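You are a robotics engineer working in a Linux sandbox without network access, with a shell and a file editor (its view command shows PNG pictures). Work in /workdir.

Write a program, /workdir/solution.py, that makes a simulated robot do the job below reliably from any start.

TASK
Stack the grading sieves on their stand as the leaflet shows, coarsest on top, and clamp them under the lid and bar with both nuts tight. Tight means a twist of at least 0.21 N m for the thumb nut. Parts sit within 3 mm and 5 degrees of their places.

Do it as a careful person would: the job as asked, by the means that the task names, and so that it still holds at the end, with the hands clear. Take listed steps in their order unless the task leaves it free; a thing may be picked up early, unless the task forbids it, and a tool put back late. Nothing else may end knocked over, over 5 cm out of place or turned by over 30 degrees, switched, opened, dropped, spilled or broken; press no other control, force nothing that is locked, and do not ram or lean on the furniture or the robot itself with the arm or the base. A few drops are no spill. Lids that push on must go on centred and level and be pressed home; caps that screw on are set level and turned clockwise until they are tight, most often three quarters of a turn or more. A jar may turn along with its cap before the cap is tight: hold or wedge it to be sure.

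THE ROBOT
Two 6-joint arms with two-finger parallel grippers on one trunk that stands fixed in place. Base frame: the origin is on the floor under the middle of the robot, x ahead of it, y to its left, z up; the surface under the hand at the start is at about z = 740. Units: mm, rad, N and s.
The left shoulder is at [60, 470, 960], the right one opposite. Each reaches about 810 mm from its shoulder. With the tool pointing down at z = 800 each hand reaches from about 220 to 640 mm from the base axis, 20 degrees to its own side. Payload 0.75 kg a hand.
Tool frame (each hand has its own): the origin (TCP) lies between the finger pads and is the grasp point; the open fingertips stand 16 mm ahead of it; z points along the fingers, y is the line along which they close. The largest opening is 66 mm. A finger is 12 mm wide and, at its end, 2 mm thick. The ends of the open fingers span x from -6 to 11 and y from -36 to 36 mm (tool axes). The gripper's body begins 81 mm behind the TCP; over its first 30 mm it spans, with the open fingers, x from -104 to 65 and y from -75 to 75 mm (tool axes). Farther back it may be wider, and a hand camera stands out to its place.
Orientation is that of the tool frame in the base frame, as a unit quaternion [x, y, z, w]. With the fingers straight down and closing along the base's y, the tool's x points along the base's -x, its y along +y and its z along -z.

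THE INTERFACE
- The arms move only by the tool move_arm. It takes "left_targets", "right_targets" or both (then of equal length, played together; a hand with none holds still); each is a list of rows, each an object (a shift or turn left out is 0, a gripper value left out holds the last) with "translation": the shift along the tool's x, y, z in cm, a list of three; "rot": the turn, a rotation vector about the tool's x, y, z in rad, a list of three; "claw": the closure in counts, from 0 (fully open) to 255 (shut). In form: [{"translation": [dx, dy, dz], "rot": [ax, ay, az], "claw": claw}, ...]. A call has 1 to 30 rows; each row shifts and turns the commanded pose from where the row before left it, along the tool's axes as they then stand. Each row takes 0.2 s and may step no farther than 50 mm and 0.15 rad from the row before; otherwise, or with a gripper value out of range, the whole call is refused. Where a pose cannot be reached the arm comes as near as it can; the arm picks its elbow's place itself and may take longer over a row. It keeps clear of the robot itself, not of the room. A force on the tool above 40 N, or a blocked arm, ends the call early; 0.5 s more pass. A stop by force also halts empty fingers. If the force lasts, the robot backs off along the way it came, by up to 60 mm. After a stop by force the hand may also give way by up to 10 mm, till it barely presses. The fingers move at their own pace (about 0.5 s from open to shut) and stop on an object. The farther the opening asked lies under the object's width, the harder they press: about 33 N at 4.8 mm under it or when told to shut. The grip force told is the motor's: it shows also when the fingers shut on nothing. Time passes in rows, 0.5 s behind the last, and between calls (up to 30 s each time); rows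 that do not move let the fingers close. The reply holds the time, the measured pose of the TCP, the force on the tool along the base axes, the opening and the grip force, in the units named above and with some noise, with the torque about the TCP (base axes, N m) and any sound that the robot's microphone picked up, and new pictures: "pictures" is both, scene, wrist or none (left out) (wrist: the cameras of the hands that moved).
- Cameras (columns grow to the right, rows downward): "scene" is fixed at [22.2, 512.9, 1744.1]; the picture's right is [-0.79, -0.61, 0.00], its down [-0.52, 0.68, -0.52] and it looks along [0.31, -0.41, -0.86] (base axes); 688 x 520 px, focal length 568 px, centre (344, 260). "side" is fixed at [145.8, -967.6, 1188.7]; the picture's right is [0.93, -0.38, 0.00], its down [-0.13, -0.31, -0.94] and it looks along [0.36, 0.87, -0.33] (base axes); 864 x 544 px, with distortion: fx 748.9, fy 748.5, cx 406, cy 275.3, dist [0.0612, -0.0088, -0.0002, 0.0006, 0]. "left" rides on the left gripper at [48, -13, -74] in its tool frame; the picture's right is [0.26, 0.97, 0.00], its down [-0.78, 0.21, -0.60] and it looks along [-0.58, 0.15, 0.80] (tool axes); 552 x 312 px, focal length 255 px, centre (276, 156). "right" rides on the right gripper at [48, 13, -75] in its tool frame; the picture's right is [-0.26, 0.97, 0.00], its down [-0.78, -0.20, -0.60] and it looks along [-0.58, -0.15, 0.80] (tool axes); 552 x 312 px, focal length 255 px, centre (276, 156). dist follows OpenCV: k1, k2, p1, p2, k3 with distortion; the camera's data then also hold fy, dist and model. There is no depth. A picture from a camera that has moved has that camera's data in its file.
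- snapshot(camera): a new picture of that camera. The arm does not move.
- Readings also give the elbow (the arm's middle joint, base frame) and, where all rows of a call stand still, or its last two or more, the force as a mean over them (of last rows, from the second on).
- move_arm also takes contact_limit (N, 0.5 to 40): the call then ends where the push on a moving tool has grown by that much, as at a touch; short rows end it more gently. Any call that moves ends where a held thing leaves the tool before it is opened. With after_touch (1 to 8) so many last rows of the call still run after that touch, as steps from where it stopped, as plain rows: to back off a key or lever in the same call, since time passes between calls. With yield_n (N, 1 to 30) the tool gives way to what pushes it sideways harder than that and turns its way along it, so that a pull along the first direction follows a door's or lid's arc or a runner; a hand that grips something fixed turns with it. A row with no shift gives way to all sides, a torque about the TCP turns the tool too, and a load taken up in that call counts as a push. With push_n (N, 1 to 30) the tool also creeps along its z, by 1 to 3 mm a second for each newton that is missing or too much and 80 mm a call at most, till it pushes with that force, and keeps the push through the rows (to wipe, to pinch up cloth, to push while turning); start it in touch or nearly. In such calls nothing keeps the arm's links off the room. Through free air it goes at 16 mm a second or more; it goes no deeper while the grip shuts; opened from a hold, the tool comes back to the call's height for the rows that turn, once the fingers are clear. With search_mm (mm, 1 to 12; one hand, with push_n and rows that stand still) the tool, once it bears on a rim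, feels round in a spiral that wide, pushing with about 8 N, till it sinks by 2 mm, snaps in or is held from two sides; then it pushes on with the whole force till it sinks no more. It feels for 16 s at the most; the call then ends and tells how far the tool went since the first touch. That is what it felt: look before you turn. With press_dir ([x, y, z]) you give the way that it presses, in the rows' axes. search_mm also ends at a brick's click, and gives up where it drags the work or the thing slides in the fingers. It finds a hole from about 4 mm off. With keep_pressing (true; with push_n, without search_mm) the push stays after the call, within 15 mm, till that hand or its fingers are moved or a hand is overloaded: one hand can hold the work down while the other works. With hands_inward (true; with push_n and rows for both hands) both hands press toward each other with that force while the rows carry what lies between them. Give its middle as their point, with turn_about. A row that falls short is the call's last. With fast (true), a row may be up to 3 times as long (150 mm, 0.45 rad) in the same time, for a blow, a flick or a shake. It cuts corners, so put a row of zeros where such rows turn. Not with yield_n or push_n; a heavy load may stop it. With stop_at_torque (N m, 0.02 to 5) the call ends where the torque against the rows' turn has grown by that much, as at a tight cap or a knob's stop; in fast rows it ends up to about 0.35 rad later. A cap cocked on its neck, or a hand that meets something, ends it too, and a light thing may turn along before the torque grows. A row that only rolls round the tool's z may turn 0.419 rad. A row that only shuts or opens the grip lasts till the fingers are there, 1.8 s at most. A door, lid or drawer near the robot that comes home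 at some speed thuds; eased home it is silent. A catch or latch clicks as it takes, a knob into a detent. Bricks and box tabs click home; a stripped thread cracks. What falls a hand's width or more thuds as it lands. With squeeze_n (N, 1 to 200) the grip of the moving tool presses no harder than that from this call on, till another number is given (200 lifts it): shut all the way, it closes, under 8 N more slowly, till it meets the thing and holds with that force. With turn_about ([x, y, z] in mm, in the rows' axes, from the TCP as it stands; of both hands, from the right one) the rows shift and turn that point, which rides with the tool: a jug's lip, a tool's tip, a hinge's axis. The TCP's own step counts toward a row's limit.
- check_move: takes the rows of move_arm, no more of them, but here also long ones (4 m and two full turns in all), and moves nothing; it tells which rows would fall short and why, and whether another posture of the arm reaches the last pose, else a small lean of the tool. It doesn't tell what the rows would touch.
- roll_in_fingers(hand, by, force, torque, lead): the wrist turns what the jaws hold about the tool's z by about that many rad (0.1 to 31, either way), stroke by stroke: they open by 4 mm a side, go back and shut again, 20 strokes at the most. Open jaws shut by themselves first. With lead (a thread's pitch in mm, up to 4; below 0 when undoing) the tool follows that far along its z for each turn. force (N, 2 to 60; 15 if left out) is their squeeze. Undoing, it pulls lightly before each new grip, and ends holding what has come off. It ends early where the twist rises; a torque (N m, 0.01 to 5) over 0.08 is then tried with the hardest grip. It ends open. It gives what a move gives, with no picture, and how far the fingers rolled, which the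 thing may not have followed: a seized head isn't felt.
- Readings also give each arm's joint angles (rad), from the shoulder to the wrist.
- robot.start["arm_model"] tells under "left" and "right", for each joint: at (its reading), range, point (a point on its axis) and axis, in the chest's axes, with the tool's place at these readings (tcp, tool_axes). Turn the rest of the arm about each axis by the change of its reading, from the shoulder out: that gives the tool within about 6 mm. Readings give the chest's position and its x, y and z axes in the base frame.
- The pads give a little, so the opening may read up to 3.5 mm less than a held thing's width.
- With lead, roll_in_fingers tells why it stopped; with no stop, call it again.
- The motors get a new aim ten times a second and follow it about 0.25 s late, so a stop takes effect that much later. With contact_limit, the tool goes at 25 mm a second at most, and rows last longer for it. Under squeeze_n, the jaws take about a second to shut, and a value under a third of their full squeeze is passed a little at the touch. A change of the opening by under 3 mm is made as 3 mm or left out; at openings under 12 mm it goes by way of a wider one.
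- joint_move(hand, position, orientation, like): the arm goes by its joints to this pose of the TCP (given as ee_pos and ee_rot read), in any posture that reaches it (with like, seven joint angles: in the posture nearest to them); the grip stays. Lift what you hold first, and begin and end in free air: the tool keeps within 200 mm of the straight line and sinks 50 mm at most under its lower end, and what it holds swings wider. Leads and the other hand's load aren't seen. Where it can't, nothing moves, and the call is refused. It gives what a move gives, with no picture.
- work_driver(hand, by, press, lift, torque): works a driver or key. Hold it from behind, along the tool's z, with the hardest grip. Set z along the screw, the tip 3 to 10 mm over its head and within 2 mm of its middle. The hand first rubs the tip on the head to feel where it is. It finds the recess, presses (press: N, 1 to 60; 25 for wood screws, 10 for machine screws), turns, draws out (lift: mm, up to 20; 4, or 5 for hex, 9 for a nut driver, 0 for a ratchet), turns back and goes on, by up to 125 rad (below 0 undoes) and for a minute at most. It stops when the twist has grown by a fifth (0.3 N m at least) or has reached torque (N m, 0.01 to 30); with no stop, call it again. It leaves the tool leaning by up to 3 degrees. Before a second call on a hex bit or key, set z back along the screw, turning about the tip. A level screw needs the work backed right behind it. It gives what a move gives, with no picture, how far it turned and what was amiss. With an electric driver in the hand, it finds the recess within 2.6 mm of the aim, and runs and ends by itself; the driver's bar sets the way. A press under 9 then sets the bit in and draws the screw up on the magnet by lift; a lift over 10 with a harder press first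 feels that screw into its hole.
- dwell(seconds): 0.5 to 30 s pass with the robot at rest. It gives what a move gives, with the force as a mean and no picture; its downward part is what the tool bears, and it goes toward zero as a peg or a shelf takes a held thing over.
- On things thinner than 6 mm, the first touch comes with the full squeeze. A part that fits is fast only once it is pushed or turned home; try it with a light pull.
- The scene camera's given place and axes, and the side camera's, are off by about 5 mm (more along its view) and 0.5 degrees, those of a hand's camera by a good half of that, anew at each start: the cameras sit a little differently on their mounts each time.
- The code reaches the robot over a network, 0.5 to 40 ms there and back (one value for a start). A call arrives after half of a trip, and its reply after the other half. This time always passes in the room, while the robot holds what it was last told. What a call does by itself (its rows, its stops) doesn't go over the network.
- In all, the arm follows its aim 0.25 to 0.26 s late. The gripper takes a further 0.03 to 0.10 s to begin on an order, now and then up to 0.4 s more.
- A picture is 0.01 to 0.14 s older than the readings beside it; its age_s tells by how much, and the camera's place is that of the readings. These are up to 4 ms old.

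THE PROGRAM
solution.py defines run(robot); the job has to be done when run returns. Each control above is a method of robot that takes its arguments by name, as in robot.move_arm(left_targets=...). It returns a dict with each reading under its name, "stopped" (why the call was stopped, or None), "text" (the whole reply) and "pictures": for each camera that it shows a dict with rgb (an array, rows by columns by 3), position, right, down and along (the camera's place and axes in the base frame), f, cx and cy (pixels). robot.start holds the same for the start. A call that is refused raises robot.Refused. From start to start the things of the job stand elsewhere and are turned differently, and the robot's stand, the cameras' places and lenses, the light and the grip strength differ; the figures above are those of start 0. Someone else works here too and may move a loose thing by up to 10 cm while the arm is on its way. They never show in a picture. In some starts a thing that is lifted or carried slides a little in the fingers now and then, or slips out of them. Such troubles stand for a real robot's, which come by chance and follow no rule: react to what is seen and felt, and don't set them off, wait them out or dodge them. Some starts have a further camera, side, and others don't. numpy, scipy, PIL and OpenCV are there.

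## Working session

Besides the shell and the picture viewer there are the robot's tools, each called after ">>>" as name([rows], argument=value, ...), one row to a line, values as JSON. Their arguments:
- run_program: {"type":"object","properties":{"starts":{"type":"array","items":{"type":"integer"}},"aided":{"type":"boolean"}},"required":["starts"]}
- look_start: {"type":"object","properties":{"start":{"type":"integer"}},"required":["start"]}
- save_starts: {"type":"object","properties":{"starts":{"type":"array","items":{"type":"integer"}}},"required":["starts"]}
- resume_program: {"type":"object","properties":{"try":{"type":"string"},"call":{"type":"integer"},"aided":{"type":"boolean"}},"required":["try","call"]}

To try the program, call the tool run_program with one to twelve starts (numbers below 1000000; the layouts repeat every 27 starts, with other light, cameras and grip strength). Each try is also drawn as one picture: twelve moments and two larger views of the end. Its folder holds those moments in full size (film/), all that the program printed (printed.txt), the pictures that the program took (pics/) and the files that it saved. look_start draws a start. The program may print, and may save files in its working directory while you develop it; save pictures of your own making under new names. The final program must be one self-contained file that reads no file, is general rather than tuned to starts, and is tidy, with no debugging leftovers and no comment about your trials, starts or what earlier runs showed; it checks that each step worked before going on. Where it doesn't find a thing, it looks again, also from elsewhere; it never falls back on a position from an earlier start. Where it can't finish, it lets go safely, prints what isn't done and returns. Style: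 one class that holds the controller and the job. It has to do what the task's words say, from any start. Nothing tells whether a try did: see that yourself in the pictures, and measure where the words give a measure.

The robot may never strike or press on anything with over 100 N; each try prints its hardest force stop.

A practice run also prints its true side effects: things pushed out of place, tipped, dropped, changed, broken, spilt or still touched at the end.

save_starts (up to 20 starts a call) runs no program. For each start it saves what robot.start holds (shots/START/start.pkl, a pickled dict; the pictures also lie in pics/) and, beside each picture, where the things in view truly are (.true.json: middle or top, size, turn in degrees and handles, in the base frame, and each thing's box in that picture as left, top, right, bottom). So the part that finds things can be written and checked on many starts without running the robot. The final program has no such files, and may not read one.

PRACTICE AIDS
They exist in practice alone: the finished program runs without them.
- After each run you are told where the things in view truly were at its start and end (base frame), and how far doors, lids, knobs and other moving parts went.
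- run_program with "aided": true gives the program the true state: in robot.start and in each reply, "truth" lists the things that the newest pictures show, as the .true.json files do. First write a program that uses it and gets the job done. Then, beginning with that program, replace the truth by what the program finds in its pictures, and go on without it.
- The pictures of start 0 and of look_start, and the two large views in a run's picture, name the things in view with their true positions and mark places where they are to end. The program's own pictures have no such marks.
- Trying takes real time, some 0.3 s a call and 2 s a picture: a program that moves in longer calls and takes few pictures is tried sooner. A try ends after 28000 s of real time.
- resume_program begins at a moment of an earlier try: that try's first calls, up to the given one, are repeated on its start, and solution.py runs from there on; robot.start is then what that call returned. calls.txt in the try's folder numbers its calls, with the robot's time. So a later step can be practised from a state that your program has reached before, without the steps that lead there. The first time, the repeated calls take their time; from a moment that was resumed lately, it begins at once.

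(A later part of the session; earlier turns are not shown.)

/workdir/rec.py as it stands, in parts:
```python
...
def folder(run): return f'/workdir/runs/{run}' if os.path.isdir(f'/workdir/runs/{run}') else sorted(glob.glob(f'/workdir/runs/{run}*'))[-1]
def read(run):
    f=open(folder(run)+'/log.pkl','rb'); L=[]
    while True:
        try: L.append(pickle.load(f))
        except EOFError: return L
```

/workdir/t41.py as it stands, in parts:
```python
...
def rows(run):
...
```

```bash
cd /workdir && export OMP_NUM_THREADS=1 && cat > t61.py <<'E'
"every stroke that ended early or badly: true turn of the nut, stand's shift, moments"
import rec,sys,numpy as np
np.set_printoptions(precision=2,suppress=True,linewidth=200)
for run in sys.argv[1:]:
    L=rec.read(run); f=int(open(rec.folder(run)+'/trace.txt').read().split()[0]); k=0
    def truth(i,step):
        while 0<i<len(L)-1 and not(isinstance(L[i][2],dict) and L[i][2].get('truth')): i+=step
        return L[i][2].get('truth',[])
    for i,(name,kw,r) in enumerate(L):
        if name=='move_arm' and 'stop_at_torque' in kw and isinstance(r,dict):
            arm='left' if 'left_targets' in kw else 'right'; rows=kw[arm+'_targets']; tcp=np.array(r[arm+'_ee_pos']); k+=1
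            A,B=truth(i,-1),truth(i+1,1)
            g=lambda T,n:min([t for t in T if n in t['name']],key=lambda t:np.linalg.norm(t['centre']-tcp),default=None)
            sa,sb,na,nb=g(A,'stand'),g(B,'stand'),g(A,'nut'),g(B,'nut')
            if not(sa and sb and na and nb): continue
            sh=np.array(sb['centre'])-sa['centre']; p=L[i-1][2]
            if r['stopped'] or np.abs(sh).max()>1 or r[arm+'_width']<28:
                dq=r[arm+'_joint angles'][6]-p[arm+'_joint angles'][6]
                print(run[-7:],i+f,arm[0],'k%d'%k,'pace%.2f'%rows[0]['rot'][2],(r['stopped'] or 'none')[11:17],'dq%5.2f'%abs(dq),'nut%4d'%((na['yaw']-nb['yaw']-sa['yaw']+sb['yaw']+20)%360-20),'w%.1f>%.1f'%(p[arm+'_width'],r[arm+'_width']),'g%.0f'%p[arm+'_grip_force'],'Mz%.2f>%.2f'%(p[arm+'_moment'][2],r[arm+'_moment'][2]),'stand',sh[:2].astype(int),int(sb['yaw']-sa['yaw']),'t%d'%sb['tilt'] if sb.get('tilt') else '')
                if r['stopped'] and rows[0]['rot'][2]<.1: k=0
E
python t61.py 029_start126 029_start113 $(ls runs | grep -E '^02[67]')
```

```text
tart126 588 l k7 pace0.20 row 28 dq 5.59 nut   0 w30.8>0.0 g21 Mz0.00>0.02 stand [-2  0] 0 t3
tart126 612 l k8 pace0.20 row 3  dq 0.31 nut   0 w30.8>30.4 g21 Mz-0.01>-0.23 stand [0 0] 0 
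tart126 623 l k9 pace0.05 row 9  dq 0.33 nut   0 w31.1>30.4 g21 Mz0.00>-0.12 stand [0 0] 0 
tart126 714 l k7 pace0.20 row 27 dq 5.09 nut   0 w31.1>27.6 g21 Mz0.04>0.01 stand [-1  1] 0 t1
tart126 733 l k8 pace0.20 row 3  dq 0.12 nut   0 w30.1>30.4 g20 Mz-0.05>-0.18 stand [0 0] 0 
tart126 741 l k9 pace0.05 row 4  dq 0.12 nut   0 w30.4>30.1 g21 Mz0.01>-0.05 stand [0 0] 0 
tart113 726 r k7 pace0.20 row 24 dq 4.54 nut   0 w30.8>31.1 g21 Mz0.01>-0.24 stand [0 0] 0 
tart113 736 r k8 pace0.05 row 4  dq 0.13 nut   0 w30.5>30.2 g21 Mz0.01>-0.07 stand [0 0] 0 
tart113 829 l k7 pace0.20 row 24 dq 4.52 nut   0 w30.5>30.2 g21 Mz0.00>-0.15 stand [0 0] 0 
tart113 837 l k8 pace0.05 row 6  dq 0.19 nut   0 w30.8>30.2 g21 Mz-0.04>-0.08 stand [0 0] 0 
start23 564 r k7 pace0.20 row 27 dq 5.13 nut   0 w30.8>30.8 g26 Mz0.02>-0.22 stand [0 0] 0 
start23 574 r k8 pace0.05 row 8  dq 0.29 nut   0 w31.0>30.0 g26 Mz0.00>-0.14 stand [0 0] 0 
start23 664 l k7 pace0.20 row 25 dq 4.70 nut   0 w31.0>30.2 g26 Mz0.01>-0.32 stand [0 0] 0 
start23 673 l k8 pace0.05 row 3  dq 0.05 nut   0 w30.2>30.2 g26 Mz0.04>-0.18 stand [0 0] 0 
start25 529 l k7 pace0.20 row 24 dq 4.56 nut   0 w30.0>30.0 g28 Mz0.00>-0.25 stand [0 0] 0 
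start25 537 l k8 pace0.05 row 3  dq 0.04 nut   0 w30.8>30.8 g28 Mz0.00>-0.22 stand [0 0] 0 
start25 628 r k7 pace0.20 row 24 dq 4.68 nut   0 w30.8>30.0 g28 Mz0.00>-0.30 stand [0 0] 0 
start25 637 r k8 pace0.05 row 3  dq 0.04 nut   0 w30.0>30.0 g28 Mz0.03>-0.22 stand [0 0] 0 
start29 566 r k7 pace0.20 row 28 dq 5.53 nut   0 w30.2>29.8 g32 Mz-0.03>-0.25 stand [0 0] 0 
start29 575 r k8 pace0.05 row 3  dq 0.06 nut  -1 w30.9>30.9 g33 Mz-0.02>-0.30 stand [0 0] 0 
start29 675 l k7 pace0.20 row 26 dq 4.99 nut   0 w30.9>29.8 g33 Mz0.02>-0.32 stand [0 0] 0 
start29 684 l k8 pace0.05 row 3  dq 0.05 nut   0 w30.9>30.9 g33 Mz-0.02>-0.32 stand [0 0] 0 
start30 549 l k7 pace0.20 row 26 dq 4.92 nut   0 w30.4>30.0 g33 Mz-0.02>-0.33 stand [0 0] 0 
start30 562 l k8 pace0.05 row 6  dq 0.19 nut   0 w30.7>29.9 g33 Mz0.04>-0.07 stand [0 0] 0 
start30 655 r k7 pace0.20 row 26 dq 4.87 nut   0 w30.8>30.8 g33 Mz0.00>-0.26 stand [0 0] 0 
start30 668 r k8 pace0.05 row 3  dq 0.06 nut   0 w30.7>30.7 g33 Mz0.01>-0.20 stand [0 0] 0 
start34 1149 l k9 pace0.20 row 24 dq 4.54 nut   0 w30.8>30.8 g33 Mz0.03>-0.27 stand [0 0] 0 
start34 1157 l k10 pace0.05 row 5  dq 0.17 nut   0 w30.6>29.8 g33 Mz-0.08>-0.10 stand [0 0] 0 
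start36 541 l k8 pace0.20 row 18 dq 3.42 nut  -1 w30.4>30.0 g33 Mz-0.01>-0.33 stand [0 0] 0 
start36 549 l k9 pace0.05 row 3  dq 0.04 nut   0 w30.7>30.7 g33 Mz0.00>-0.30 stand [0 0] 0 
start36 645 l k7 pace0.20 row 24 dq 4.55 nut  -1 w30.7>30.7 g33 Mz-0.01>-0.33 stand [-1  1] 0 
start36 655 l k8 pace0.05 row 3  dq 0.04 nut   0 w30.0>30.0 g33 Mz-0.01>-0.27 stand [0 0] 0 
start39 838 l k7 pace0.20 row 25 dq 4.71 nut   0 w31.0>30.2 g20 Mz-0.01>-0.34 stand [0 0] 0 
start39 848 l k8 pace0.05 row 3  dq 0.05 nut   0 w30.0>30.2 g20 Mz-0.01>-0.27 stand [0 0] 0 
start41 634 l k8 pace0.20 row 24 dq 4.62 nut   0 w30.1>30.1 g23 Mz0.01>-0.35 stand [0 0] 0 
start41 643 l k9 pace0.05 row 3  dq 0.02 nut   0 w30.4>30.4 g23 Mz0.01>-0.15 stand [0 0] 0 
start41 738 l k7 pace0.20 row 24 dq 4.54 nut   0 w31.0>30.6 g23 Mz0.02>-0.20 stand [0 0] 0 
start41 745 l k8 pace0.05 row 4  dq 0.13 nut   0 w30.1>30.1 g23 Mz0.04>-0.03 stand [0 0] 0 
start43 768 l k7 pace0.20 row 24 dq 4.57 nut   0 w30.4>30.0 g33 Mz0.03>-0.23 stand [0 0] 0 
start43 776 l k8 pace0.05 row 3  dq 0.04 nut   0 w30.8>30.8 g33 Mz0.00>-0.37 stand [0 0] 0 
start43 868 l k7 pace0.20 row 26 dq 4.82 nut   0 w30.4>30.0 g33 Mz0.00>-0.33 stand [0 0] 0 
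start43 876 l k8 pace0.05 row 3  dq 0.03 nut   0 w30.0>30.0 g33 Mz-0.01>-0.13 stand [0 0] 0 
start45 642 l k7 pace0.20 row 25 dq 4.64 nut   0 w30.7>30.7 g33 Mz0.04>-0.33 stand [0 0] 0 
start45 652 l k8 pace0.05 row 4  dq 0.06 nut   0 w30.7>30.1 g33 Mz-0.05>-0.33 stand [0 0] 0 
start45 742 l k7 pace0.20 row 24 dq 4.58 nut  -1 w30.2>30.1 g33 Mz0.03>-0.32 stand [0 0] 0 
start45 750 l k8 pace0.05 row 3  dq 0.03 nut   0 w30.6>30.6 g33 Mz0.06>-0.11 stand [0 0] 0 
start46 608 l k7 pace0.20 row 24 dq 4.61 nut   0 w30.6>29.8 g33 Mz-0.01>-0.36 stand [0 0] 0 
start46 617 l k8 pace0.05 row 3  dq 0.03 nut   0 w30.4>30.4 g33 Mz0.04>-0.21 stand [0 0] 0 
start46 716 r k7 pace0.20 row 24 dq 4.56 nut   0 w30.2>30.0 g33 Mz0.01>-0.26 stand [0 0] 0 
start46 729 r k8 pace0.05 row 3  dq 0.04 nut  -1 w30.8>30.8 g33 Mz-0.01>-0.38 stand [0 0] 0 
start47 586 l k7 pace0.20 row 26 dq 4.96 nut   0 w30.6>30.1 g29 Mz-0.02>-0.27 stand [0 0] 0 
start47 595 l k8 pace0.05 row 7  dq 0.25 nut   0 w30.8>30.1 g29 Mz0.00>-0.02 stand [0 0] 0 
start47 684 r k7 pace0.20 row 24 dq 4.54 nut   0 w30.8>30.8 g29 Mz-0.02>-0.24 stand [0 0] 0 
start47 692 r k8 pace0.05 row 6  dq 0.23 nut   0 w30.8>30.1 g29 Mz0.02>-0.14 stand [0 0] 0 
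start54 604 r k7 pace0.20 row 24 dq 4.57 nut   0 w30.2>30.0 g28 Mz-0.01>-0.31 stand [0 0] 0 
start54 615 r k8 pace0.05 row 3  dq 0.04 nut   0 w30.8>31.0 g28 Mz-0.02>-0.33 stand [0 0] 0 
start54 710 l k7 pace0.20 row 24 dq 4.50 nut   0 w30.6>30.2 g28 Mz0.00>-0.21 stand [0 0] 0 
start54 722 l k8 pace0.05 row 3  dq 0.06 nut  -1 w31.0>30.8 g28 Mz0.02>-0.38 stand [0 0] 0 
start55 555 r k7 pace0.20 row 27 dq 5.07 nut   0 w31.0>31.0 g32 Mz-0.02>-0.27 stand [0 0] 0 
start55 567 r k8 pace0.05 row 3  dq 0.05 nut   0 w29.9>29.9 g32 Mz-0.05>-0.25 stand [0 0] 0 
start55 678 l k7 pace0.20 row 26 dq 4.83 nut   0 w30.2>30.2 g32 Mz-0.01>-0.25 stand [0 0] 0 
start55 686 l k8 pace0.05 row 3  dq 0.04 nut   0 w29.9>29.9 g32 Mz0.00>-0.22 stand [0 0] 0 
start59 639 l k7 pace0.20 row 24 dq 4.66 nut   0 w30.7>30.0 g33 Mz0.05>-0.30 stand [0 0] 0 
start59 647 l k8 pace0.05 row 3  dq 0.02 nut   0 w30.2>30.1 g33 Mz0.01>-0.22 stand [0 0] 0 
start59 746 r k7 pace0.20 row 24 dq 4.63 nut   0 w30.0>30.0 g33 Mz-0.01>-0.32 stand [0 0] 0 
start59 762 r k8 pace0.05 row 3  dq 0.03 nut   0 w30.4>30.4 g33 Mz0.02>-0.16 stand [0 0] 0 
start60 544 r k7 pace0.20 row 26 dq 5.08 nut   0 w30.7>30.1 g31 Mz-0.01>-0.24 stand [0 0] 0 
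start60 552 r k8 pace0.05 row 3  dq 0.03 nut   0 w30.7>30.7 g31 Mz0.00>-0.20 stand [0 0] 0 
start60 642 l k7 pace0.20 row 24 dq 4.64 nut   1 w30.6>30.1 g31 Mz-0.03>-0.26 stand [-1  1] 1 
start60 651 l k8 pace0.05 row 3  dq 0.02 nut   0 w30.6>30.4 g31 Mz-0.01>-0.07 stand [0 0] 0 
start61 714 l k7 pace0.20 row 24 dq 4.59 nut   0 w30.0>30.0 g34 Mz-0.04>-0.31 stand [0 0] 0 
start61 722 l k8 pace0.05 row 3  dq 0.03 nut  -1 w30.8>30.8 g33 Mz-0.03>-0.27 stand [0 0] 0 
start61 814 l k7 pace0.20 row 25 dq 4.74 nut   0 w30.8>30.0 g33 Mz0.03>-0.36 stand [-2  1] -1 
start61 822 l k8 pace0.05 row 3  dq 0.05 nut   0 w30.0>30.0 g32 Mz-0.01>-0.17 stand [0 0] 0 
start62 528 l k7 pace0.20 row 24 dq 4.66 nut   0 w30.7>30.0 g27 Mz0.00>-0.33 stand [0 0] 0 
start62 538 l k8 pace0.05 row 3  dq 0.05 nut   0 w30.2>30.2 g27 Mz0.03>-0.15 stand [0 0] 0 
start62 631 r k7 pace0.20 row 24 dq 4.54 nut  -1 w30.5>30.2 g27 Mz0.02>-0.18 stand [0 0] -1 
start62 639 r k8 pace0.05 row 6  dq 0.21 nut  -1 w30.9>30.0 g27 Mz-0.03>-0.15 stand [0 0] 0 
start64 547 r k7 pace0.20 row 24 dq 4.60 nut  -1 w30.0>30.0 g23 Mz-0.06>-0.26 stand [0 0] 0 
start64 555 r k8 pace0.05 row 3  dq 0.02 nut  -1 w30.6>30.6 g23 Mz-0.02>-0.11 stand [0 0] 0 
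start64 645 l k7 pace0.20 row 28 dq 5.52 nut   0 w30.6>30.2 g23 Mz0.02>-0.13 stand [0 0] 0 
start64 655 l k8 pace0.05 row 6  dq 0.21 nut   0 w31.0>30.0 g23 Mz0.03>-0.03 stand [0 0] 0 
start65 800 l k7 pace0.20 row 24 dq 4.63 nut  -1 w30.0>30.0 g26 Mz0.02>-0.35 stand [0 0] 0 
start65 808 l k8 pace0.05 row 3  dq 0.03 nut   0 w30.2>30.2 g27 Mz-0.01>-0.12 stand [0 0] 0 
start65 899 l k7 pace0.20 row 24 dq 4.65 nut   0 w30.2>30.0 g26 Mz0.03>-0.37 stand [0 0] 0 
start65 910 l k8 pace0.05 row 3  dq 0.03 nut   0 w30.2>30.2 g26 Mz0.01>-0.24 stand [0 0] 0 
start67 569 r k7 pace0.20 row 25 dq 4.62 nut   0 w30.8>30.0 g33 Mz0.06>-0.20 stand [0 0] 0 
start67 577 r k8 pace0.05 row 3  dq 0.07 nut  -1 w30.0>30.0 g33 Mz0.02>-0.02 stand [0 0] 0 
start67 682 l k7 pace0.20 row 24 dq 4.56 nut   0 w30.2>30.0 g33 Mz-0.01>-0.34 stand [-1  0] 1 
start67 696 l k8 pace0.05 row 3  dq 0.04 nut   0 w30.5>30.5 g33 Mz0.01>-0.29 stand [0 0] 0 
start69 587 l k7 pace0.20 row 24 dq 4.65 nut  -1 w30.7>30.0 g26 Mz0.00>-0.30 stand [0 1] 0 
start69 596 l k8 pace0.05 row 3  dq 0.04 nut   0 w30.2>30.2 g26 Mz-0.01>-0.20 stand [0 0] 0 
start69 681 l k7 pace0.20 row 28 dq 5.33 nut   0 w30.4>30.2 g26 Mz0.00>-0.28 stand [0 0] 0 
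start69 690 l k8 pace0.05 row 3  dq 0.05 nut   0 w30.0>30.0 g26 Mz0.05>-0.24 stand [0 0] 0 
start71 591 r k8 pace0.20 row 3  dq 0.42 nut   0 w30.8>30.4 g33 Mz-0.01>-0.33 stand [0 0] 0 
start71 601 r k9 pace0.05 row 3  dq 0.04 nut   0 w30.8>30.8 g34 Mz-0.02>-0.30 stand [0 0] 0 
start71 688 l k7 pace0.20 row 23 dq 4.45 nut  -1 w30.8>30.8 g33 Mz-0.07>-0.35 stand [0 0] 0 
start71 696 l k8 pace0.05 row 4  dq 0.07 nut   0 w30.0>30.0 g33 Mz-0.06>-0.36 stand [0 0] 0 
```

```bash
cd /workdir && awk '{d=$2-p; p=$2; if (NR>600) printf "%s:%.1f ", $1, d}' runs/028_start113/calls.txt; echo; ls runs/028_start113/pics | grep png | tail -48 | tr '\n' ' '; cat runs/028_start113/pics/888_left.json | head -c 600
```

```text
601:1.1 602:1.5 603:0.8 604:5.0 605:0.7 606:2.5 607:1.3 608:0.8 609:0.9 610:1.9 611:0.7 612:4.7 613:0.7 614:0.7 615:1.3 616:1.5 617:0.8 618:2.0 619:2.8 620:0.8 621:2.7 622:0.8 623:1.6 624:4.8 625:0.7 626:2.1 627:0.7 628:1.3 629:1.0 630:0.7 631:1.3 632:1.5 633:0.8 634:4.2 635:0.7 636:2.9 637:1.4 638:0.7 639:1.0 640:0.8 641:0.7 642:0.9 643:0.7 644:0.8 645:2.1 646:0.7 647:1.5 648:0.7 649:2.4 650:1.7 651:0.7 652:1.5 653:4.4 654:0.7 655:2.3 656:2.1 657:0.7 658:2.4 659:0.8 660:1.0 661:1.6 662:6.1 663:1.2 664:0.7 665:3.6 666:0.7 667:1.6 668:6.3 669:1.5 670:0.7 671:3.6 672:0.9 673:0.7 674:1.1 675:6.1 676:1.6 677:0.7 678:3.8 679:0.9 680:1.6 681:6.1 682:1.5 683:0.8 684:3.6 685:0.8 686:0.7 687:1.6 688:6.1 689:1.6 690:0.7 691:3.6 692:0.7 693:1.7 694:6.2 695:1.1 696:0.7 697:3.7 698:0.7 699:1.6 700:6.2 701:1.1 702:0.7 703:3.6 704:0.8 705:1.1 706:5.8 707:0.9 708:1.5 709:0.7 710:3.4 711:0.7 712:0.8 713:0.7 714:0.7 715:0.9 716:0.7 717:0.7 718:0.7 719:1.6 720:1.2 721:0.7 722:1.2 723:0.7 724:1.0 725:1.2 726:0.9 727:6.8 728:1.1 729:1.1 730:0.7 731:3.0 732:0.8 733:3.0 734:0.7 735:1.8 736:3.8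 737:0.8 738:2.0 739:0.7 740:1.3 741:1.0 742:0.7 743:1.1 744:1.6 745:0.7 746:3.8 747:0.8 748:2.5 749:1.3 750:0.7 751:1.2 752:1.3 753:0.7 754:1.3 755:0.7 756:1.5 757:1.5 758:0.8 759:1.4 760:6.4 761:0.7 762:2.5 763:2.1 764:0.7 765:2.5 766:0.7 767:1.0 768:0.8 769:0.7 770:1.1 771:6.1 772:1.2 773:0.7 774:3.7 775:0.7 776:0.7 777:1.2 778:6.1 779:1.1 780:0.7 781:3.7 782:0.8 783:0.7 784:1.1 785:6.1 786:1.2 787:0.7 788:3.7 789:0.7 790:1.2 791:6.1 792:1.1 793:0.7 794:3.6 795:0.8 796:1.1 797:6.1 798:1.1 799:0.7 800:3.7 801:0.7 802:1.1 803:6.1 804:1.1 805:0.8 806:3.6 807:0.7 808:1.6 809:7.5 810:0.7 811:1.1 812:0.8 813:3.6 814:0.9 815:0.7 816:0.7 817:1.2 818:0.9 819:0.7 820:1.2 821:0.7 822:0.9 823:0.8 824:0.7 825:0.9 826:0.8 827:0.7 828:1.1 829:1.8 830:0.7 831:1.1 832:0.7 833:1.1 834:1.1 835:0.8 836:5.4 
657_right.png 661_right.png 664_right.png 667_right.png 670_right.png 672_right.png 675_right.png 677_right.png 683_right.png 685_right.png 688_right.png 697_right.png 699_right.png 702_right.png 705_right.png 708_right.png 710_right.png 715_right.png 721_right.png 729_right.png 735_right.png 742_right.png 748_right.png 754_right.png 762_right.png 776_right.png 785_left.png 787_left.png 790_left.png 792_left.png 798_left.png 801_left.png 804_left.png 807_left.png 809_left.png 812_left.png 815_left.png 818_left.png 820_left.png 827_left.png 834_left.png 842_left.png 848_left.png 854_left.png 860_left.png 867_left.png 876_left.png 888_left.png {"position": [446.6, 49.7, 1058.6], "right": [-0.8372, -0.543, 0.0648], "down": [-0.4094, 0.701, 0.5839], "along": [-0.3625, 0.4624, -0.8092], "f": 255.0, "cx": 276.0, "cy": 156.0, "age_s": 0.04}
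```

```bash
cd /workdir; ls; cat src/h_job.py
```

```text
__pycache__
build.py
cal9.pkl
cal9b.pkl
dev.py
dev_solution.py
e1.py
e2.py
e3.py
ed.py
exp_body.py
exp_stroke.py
exp_survey.py
f1.txt
f2.txt
fake.py
film.py
fit0.py
fk
job.py
off.py
p1.py
p2.py
p3.py
p4.py
p5.py
p6.py
p7.py
pics
rec.py
rel.py
runs
shots
solution.py
src
src_022
src_025
src_026
src_027
src_028
start0
sv.py
t1.py
t10.py
t11.py
t12.py
t13.py
t14.py
t15.py
t16.py
t17.py
t18.py
t2.py
t21.py
t22.py
t23.py
t24.py
t25.py
t26.py
t27.py
t28.py
t29.py
t3.py
t30.py
t31.py
t32.py
t33.py
t34.py
t35.py
t36.py
t37.py
t38.py
t39.py
t4.py
t40.py
t41.py
t42.py
t43.py
t44.py
t45.py
t46.py
t47.py
t48.py
t49.py
t5.py
t50.py
t51.py
t52.py
t53.py
t54.py
t55.py
t56.py
t57.py
t58.py
t59.py
t6.py
t60.py
t61.py
t7.py
t8.py
t9.py
tools.py
tr.sh
v
vt.py

    # ----- stacking -----

    def support(self, part):
        """The top of the pile that a part is to go on; the bar and the nuts are carried by the stand's posts."""
        index = min([other is part for other in self.parts].index(True), len(self.layers) - 1)
        return self.layers[index - 1] if index else self.stand

    def seat(self, part):
        """Where a part's foot belongs; for a nut, where the thread takes it."""
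        under = self.stand if part.kind in ('bar', 'nut') else self.support(part)
        return under.place + STEP[part.kind] * UP + part.side * POST * under.axes[:, 0]

    def misfit(self, part, pose, seat):
        """How high the worse side of a part stands over its seat, and the level way to its low side."""
        slope = pose.axes[:, 2] * [1, 1, 0] * {'bar': POST, 'nut': NUT_RADIUS}.get(part.kind, BORE)
        return pose.place[2] - seat[2] + np.linalg.norm(slope), slope / max(np.linalg.norm(slope), 1.5)

    def sits(self, part, pose, slack=1):
        """Whether a part at this pose is down in its seat."""
        seat = self.seat(part)
        near, over = apart(pose.place, seat) < {'bar': 6, 'nut': 10}.get(part.kind, 5), self.misfit(part, pose, seat)[0]
        return near and over < slack * CAUGHT[part.kind] and (part.kind != 'nut' or over > -5)

    def shift_stack(self, by):
        for thing in [self.stand] + [part for part in self.parts if part.seated]:
            thing.place = thing.place + by

    def hand_over(self, arm):
        """Put the stack where this arm's calibration has it."""
        if arm.offset is not None:
            self.shift_stack(arm.offset - self.observer.offset)
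            self.observer = arm

    def turn_stand(self, axes):
        """Give the stand this heading, and with it the bar and the nuts on its studs."""
        before = heading(self.stand.axes[:, 0])
        self.stand.axes = turn(2, before + wrap(heading(axes[:, 0]) - before, np.pi))
        for part in self.parts[-3:]:
            if part.seated:
                part.place, part.axes = np.r_[self.seat(part)[:2], part.place[2]], self.stand.axes

    def see_top(self, view, top):
        """Measure the top of the pile, and move all of the stack to there."""
        fit = self.sight(view, top, top, (5, 5, 3, 0.005, 0.005, 0.02), least=0.15) or self.hunt([view], top, 20, 0.2)
        if fit is None:
            self.stand.lost = True
            raise RuntimeError(f'the {top.name} is not at its place')
        self.shift_stack(fit.place - top.place)
        if top is self.stand:
            self.turn_stand(fit.axes)

    def see_bar(self, views, yaws):
        """Take the stand's heading from the bar on it, which may have turned by one of these angles."""
        bar = self.layers[-1]
        guesses = [SimpleNamespace(place=bar.place, axes=turn(2, yaw) @ bar.axes) for yaw in yaws]
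        fit = self.best_sight(views, bar, guesses, (1.5, 1.5, 0.3, 0.003, 0.003, 0.04), 0.25)
        if fit:
            self.turn_stand(fit.axes)

    def see_tip(self, view, nut):
        """Measure the tip of a nut's stud, if it stands out well enough from the bar."""
        foot = self.seat(nut) + (COLLAR + BAR[2] - STEP['nut']) * UP
        guesses = [SimpleNamespace(place=foot + [x, y, 0], axes=np.eye(3)) for x in (-3, 0, 3) for y in (-3, 0, 3)]
        fit = self.best_sight([view], self.new_part('tip', 'stud'), guesses, (2, 2, 0.3, 0.003, 0.003, 0.003), 0.5)
        if fit and apart(fit.place, foot) < 6:
            self.shift_stack((fit.place - foot + 0.7 * view.tool[:, 0]) * [1, 1, 0])

    def find_stack(self):
        """Search for the stack from above; a top part or a loose nut that is not on it counts as lost."""
        seated = [part for part in self.layers[:-1] if part.seated]
        if not seated:
            return self.find(self.stand)
        top, arm = seated[-1], self.nearest_arm(self.stand.place)
        self.take_turn(arm)
        self.set_fingers(arm, 66)
        self.hand_over(arm)
        views = [self.look_at(arm, top.place, yaw) for yaw in (0.5, -0.5)]
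        fit = self.hunt(views, top, 20) or self.hunt(views, top, 100)
        if fit is None:
            top.seated = self.layers[-1].seated
            top.lost = not top.seated
            raise RuntimeError(f'the {top.name} is no longer to be seen on the stack')
        self.shift_stack(fit.place - top.place)
        self.stand.lost = False
        if self.layers[-1].seated:
            self.see_bar(views, np.arange(-4, 5) * 0.1)
        elif base := self.hunt(views, self.stand, 0):
            self.turn_stand(base.axes)
        for nut in self.nuts:
            if nut.seated and not nut.tight and not self.hunt(views + [self.look_at(arm, nut.place)], nut, 0, 0.2):
                nut.seated, nut.lost = False, True

    def see_studs(self, arm, top):
        """Measure the top of the stack and both studs in one view, from behind the nearer post."""
        stand, studs = self.stand, self.new_part('studs', 'studs')
        place = stand.place + 90 * unit(min(self.posts(), key=lambda post: apart(post, arm.shoulder)) - stand.place)
        place += max(apart(place, arm.shoulder) - 525, 0) * unit((arm.shoulder - place) * [1, 1, 0])
        self.go(arm, place + (STUD + 48) * UP, pointing(heading(stand.place - place), 10 * DEG))
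        view = self.look(arm)
        self.see_top(view, top)
        guesses = [SimpleNamespace(place=stand.place + along * stand.axes[:, 0], axes=turn(2, yaw) @ stand.axes)
                   for along in (-2, 2) for yaw in (-0.035, 0, 0.035)]
        fit = self.best_sight([view], studs, guesses, (3, 3, 1, 0.002, 0.002, 0.025), 0.55)
        if fit is None:
            stand.lost = True
            raise RuntimeError('the studs are not at their places')
        stand.place, stand.axes = np.r_[fit.place[:2], stand.place[2]], turn(2, heading(fit.axes[:, 0]))

    def see_support(self, part, plan):
        """Measure what a part is to rest on with the empty hand, last from where that hand will bring the part."""
        arm, support, stand = plan.arm, self.support(part), self.stand
        self.take_turn(arm)
        self.set_fingers(arm, 66)
        self.hand_over(arm)
        before, axis = support.place, stand.place
        if part.kind == 'nut':
            view = self.look_at(arm, support.place)
            self.see_top(view, support)
            self.see_bar([view], [0])
        elif part.kind in ('lid', 'bar'):
            self.see_studs(arm, support)
            plan.axes = stand.axes @ turn(2, np.pi * (stand.axes[:, 0] @ plan.axes[:, 0] < 0))
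        self.enter(arm, *self.grip_pose(arm, part, self.seat(part) + (DEPTH[part.kind] + 30) * UP, plan.axes, plan.lean))
        view = self.look(arm)
        self.leave(arm)
        if part.kind == 'nut':
            self.see_tip(view, part)
        else:
            self.see_top(view, support)
        if arm.offset is None:
            arm.offset, self.observer = support.place - before + (self.observer.offset if self.observer else 0), arm
        elif part.kind == 'sieve' and apart(support.place, before) < 6:
            lean = (support.place - axis) * [1, 1, 0]
            stand.place = np.r_[axis[:2], stand.place[2]] + unit(lean) * max(np.linalg.norm(lean) - 3, 0)

    def bring(self, part, axes):
        """Carry the held part to just over its seat."""
        arm, mouth = self.held.arm, self.seat(part) + DEPTH[part.kind] * UP
        tcp, tool = self.tool_for(mouth + 25 * UP, axes)
        aside = 85 * self.way_out(arm, tcp)
        self.go(arm, tcp + aside, tool)
        self.check_hold()
        if not self.held.seen:
            raise RuntimeError(f'it is unclear how the {part.name} sits in the fingers')
        self.slide(arm, *self.tool_for(mouth + 20 * UP, axes))
        self.slide(arm, *self.tool_for(mouth + 6 * UP, axes), 8.0)

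    def true_up(self, tries):
        """Sway the held part toward the stand's axis; the sieves under it follow within their play."""
        for _ in range(tries):
            if apart(self.held_pose().place, self.stand.place) > 0.8:
                self.sway(self.held.arm, (self.stand.place - self.held_pose().place) * [1, 1, 0])

    def nest(self, part, axes, offset):
        """Lower the held part into its support, trying a little aside where it catches."""
        arm, seat = self.held.arm, self.seat(part)
        mouth = seat + DEPTH[part.kind] * UP
        for attempt in range(8):
            self.check_hold()
            self.align(mouth + offset + 4 * UP, axes, 0.9)
            self.slide(arm, *self.tool_for(seat + offset - 2 * UP, axes), 4.0)
            self.check_hold()
            over, low_side = self.misfit(part, self.held_pose(), seat)
            if over < CAUGHT[part.kind]:
                return self.true_up({'pan': 0, 'sieve': 1, 'lid': 2}[part.kind])
            hinted = np.linalg.norm(low_side) > 0.9 and attempt < 3
            offset = offset + 2 * low_side if hinted else 2 * (1 + attempt // 5) * level(2.4 * attempt)
            self.slide(arm, *self.tool_for(mouth + offset + 6 * UP, axes), 8.0)
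        raise RuntimeError(f'the {part.name} does not go into its seat')

    def slip_on(self, part, axes):
        """Lower the held bar or nut over the studs, feeling round for them if it stops on their tips."""
        arm, seat = self.held.arm, self.seat(part)
        mouth = seat + DEPTH[part.kind] * UP
        back = unit((arm.shoulder - seat if part.kind == 'nut' else self.pose(arm)[1][:, 0]) * [1, 1, 0])
        probe, search, slack = (7, 2.5, 1) if part.kind == 'nut' else (10, 4, 3)
        self.check_hold()
        for aside in np.outer((0.5, 2.5, -1.5), back):
            if not self.held.seen:
                break
            self.align(mouth + aside + 4 * UP, axes, 0.9)
            self.slide(arm, *self.tool_for(mouth + aside - probe * UP, axes), 4.0)
            self.check_hold()
            if self.misfit(part, self.held_pose(), mouth)[0] < -3:
                self.slide(arm, *self.tool_for(np.r_[self.held_pose().place[:2], seat[2] - 2], axes), 4.0)
            else:
                self.feel(arm, search)
            self.check_hold()
            pose = self.held_pose()
            if self.held.seen and self.sits(part, pose, slack):
                return
            tcp, tool = self.pose(arm)
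            self.slide(arm, tcp + (mouth[2] + 16 - pose.place[2]) * UP, tool, 6.0)
            self.slide(arm, *self.tool_for(mouth + 7 * UP, axes), 8.0)
        raise RuntimeError(f'the {part.name} does not go over the stud')

    def release(self, part):
        """Let go of a part on the stack, and see whether it sits."""
        fit = self.sight_lying(self.let_go(), part, part)
        if fit is None:
            raise RuntimeError(f'the {part.name} is not at its place')
        part.place, part.axes, part.seated = fit.place, fit.axes, self.sits(part, fit)
        if part.seated:
            part.place, part.axes = np.r_[fit.place[:2], self.seat(part)[2]], turn(2, heading(fit.axes[:, 0]))
            if part.kind == 'bar':
                self.turn_stand(fit.axes)

    def centre(self, part, plan):
        """Draw a seated sieve or lid, without pressing on it, till it lies midway between the posts."""
        for limit in {'sieve': [2.2], 'lid': [1.0, 1.4, 2.0]}.get(part.kind, ()):
            if part.seated and apart(part.place, self.stand.place) > limit:
                self.grasp(part, plan, 0)
                self.true_up(4)
                self.release(part)

    def plan_mount(self, part):
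        """A way to take a part and seat it, after moving it nearer if need be."""
        arms = [self.nearest_arm(self.seat(part))] if part.kind == 'nut' else self.arms
        for relays in range(4):
            plan = self.plan(part, self.seat(part), self.stand.axes, arms, STEEPEST[part.kind])
            if plan and plan.strain < 7 + 4 * relays and not self.on_stand(part.place):
                return plan
            if not self.shift(part, self.nearest_arm(self.seat(part))):
                break
        raise RuntimeError(f'no arm can bring the {part.name} to its place')

    def mount(self, part):
        """Take a part, set it on the stack and see that it sits."""
        plan, offset = self.plan_mount(part), np.zeros(3)
        self.see_support(part, plan)
        self.take(part, plan)
        self.bring(part, plan.axes)
        for _ in range(3):
            if part.kind in ('bar', 'nut'):
                self.slip_on(part, plan.axes)
            else:
                self.nest(part, plan.axes, offset)
            self.release(part)
            self.centre(part, plan)
            if part.seated:
                return self.leave(plan.arm)
            offset = offset + 1.5 * self.misfit(part, part, self.seat(part))[1]
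            self.grasp(part, plan, DEPTH[part.kind] + 4)
        raise RuntimeError(f'the {part.name} does not stay in its seat')

    # ----- clamping -----

    def over_nut(self, arm, nut, rise):
        """Joint angles for an upright hand round a nut, with the wrist wound back."""
        place = np.r_[nut.place[:2], (nut.place[2] + self.layers[-1].place[2] + BAR[2]) / 2 + 21.5 + rise]
        joints = inverse(arm, place, pointing(heading(place - arm.shoulder)))
        if joints is None:
            raise RuntimeError(f'the {nut.name} is out of reach')
        return np.r_[joints[:5], -arm.sign * STROKE / 2]

    def see_nut(self, arm, nut):
        fit = self.sight(self.look(arm), nut, nut, (3, 3, 3, 0.01, 0.01, 0.1), least=0.2)
        if fit is None:
            self.stand.lost = True
            raise RuntimeError(f'the {nut.name} is not on its stud')
        self.shift_stack((fit.place - nut.place) * [1, 1, 0])
        nut.place = fit.place

    def centre_camera(self, arm, nut):
        """Take out the camera's sideways error, by which a nut seems to move when the wrist turns half round."""
        places = []
        for angle in (np.pi, -np.pi):
            self.roll(arm, angle, 0.4)
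            self.see_nut(arm, nut)
            places.append(nut.place)
        error = (places[1] - places[0]) / 2 * [1, 1, 0]
        arm.error[6:9] -= self.pose(arm)[1].T @ error
        self.shift_stack(-error)

    def stroke(self, arm, nut, angle, pace):
        """Grip a nut, turn it, let go and wind back; True if it resisted."""
        self.settle(arm, *forward(arm, self.over_nut(arm, nut, 0)), 1.0, 2.5, tries=12)
        self.relax(arm)
        if self.set_fingers(arm, 0) < GRIPPED['nut']:
            raise RuntimeError(f'the fingers missed the {nut.name}')
        start = arm.aim[5]
        resisted = not self.roll(arm, angle, pace, stop_at_torque=TWIST) and self.opening(arm) > 2 * NUT_RADIUS - 3.5
        self.set_fingers(arm, OPENING['nut'])
        self.see_nut(arm, nut)
        if apart(nut.place, self.pose(arm)[0]) > 7:
            raise RuntimeError(f'the {nut.name} has moved out of the middle of the hand')
        self.roll(arm, arm.sign * (start - arm.aim[5]), 0.4)
        return resisted

    def tighten(self, nut):
        """Turn a nut clockwise, stroke by stroke, till it resists twice over."""
        arm = self.nearest_arm(nut.place)
        self.take_turn(arm)
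        self.set_fingers(arm, OPENING['nut'])
        self.hand_over(arm)
        self.travel(arm, self.over_nut(arm, nut, 22))
        self.see_nut(arm, nut)
        self.move(arm, [self.over_nut(arm, nut, rise) for rise in (20, 0)], 8.0)
        self.centre_camera(arm, nut)
        for _ in range(12):
            if self.stroke(arm, nut, STROKE, 0.2) and self.stroke(arm, nut, 0.8, 0.05):
                nut.tight = nut.place[2] < self.layers[-1].place[2] + BAR[2] + 4
                break
        self.move(arm, [self.over_nut(arm, nut, 24)], 15.0)
        if not nut.tight:
            raise RuntimeError(f'the {nut.name} does not run down tight')

    def clamp(self):
        """Put on and tighten the nuts, first the one that is harder to reach, as the stand may shift meanwhile."""
        first, second = self.nuts
        if not first.seated:
            first.side = self.stud_for(first, self.stand.place, heading(self.stand.axes[:, 0]))
        second.side = -first.side
        for nut in sorted(self.nuts, key=lambda nut: -min(apart(self.seat(nut), arm.shoulder) for arm in self.arms)):
            if not nut.seated:
                self.mount(nut)
            if not nut.tight:
                self.tighten(nut)

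    # ----- the job -----

    def carry_on(self):
        """Do whatever is still to do, in order."""
        if self.room is None:
            self.survey()
        if self.stand.lost or self.stand.place is None:
            self.find_stack()
        for part in self.parts:
            if part.lost:
                self.find(part)
        if not self.layers[0].seated:
            self.draw_stand()
        for part in self.parts:
            if part.place is None:
                self.find(part)
            if not part.seated and part.kind != 'nut':
                self.mount(part)
        self.clamp()

    def recover(self):
        """Get the hand empty and clear after a step has failed."""
        arm = self.active
        if not self.held:
            self.set_fingers(arm, min(self.opening(arm) + 25, 66))
        if self.gaps(arm, self.joints(arm), self.obstacles(), self.opening(arm), self.held).min() < 20:
            self.back_off(arm)
        self.leave(arm)
        if self.held:
            self.set_aside()

    def put_down(self):
        """Lower a part that is still in the hand onto whatever lies under it, and let go."""
        if self.held:
            pose, prisms = self.held_pose(), np.reshape(self.obstacles(), (-1, 7))
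            under = prism_gap(pose.place + hull(self.held.part) @ pose.axes.T, prisms).min(0) < 0
            height = prisms[under, 2].max(initial=self.surface(pose.place))
            self.slide(self.held.arm, *self.tool_for(np.r_[pose.place[:2], min(height, pose.place[2])], pose.axes), 8.0)
            self.let_go()

    @staticmethod
    def attempt(step):
        """Do a step; gives the setback that ended it, if any."""
        try:
            step()
        except Exception as trouble:
            print('Setback:', trouble)
            return str(trouble)

    def work(self):
        """Do the job, taking it up again after each setback that has not come too often; leave the hands empty and clear."""
        setbacks = [self.attempt(self.carry_on)]
        while setbacks[-1] is not None and len(setbacks) < 25 and setbacks.count(setbacks[-1]) < 5:
            setback = self.attempt(self.recover)
            setbacks.append(setback if self.held else self.attempt(self.carry_on))
        if setbacks[-1] is not None:
            self.attempt(self.recover)
            self.attempt(self.put_down)
        for arm in self.arms:
            self.attempt(lambda: self.park(arm))
        undone = [f'the {part.name} is not in place' for part in self.parts if not part.seated]
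        undone += [f'the {nut.name} is not tight' for nut in self.nuts if not nut.tight]
        print('Not done: ' + '; '.join(undone) if undone else 'The sieves are stacked and clamped.')


def run(robot):
    SieveStacker(robot).work()
```

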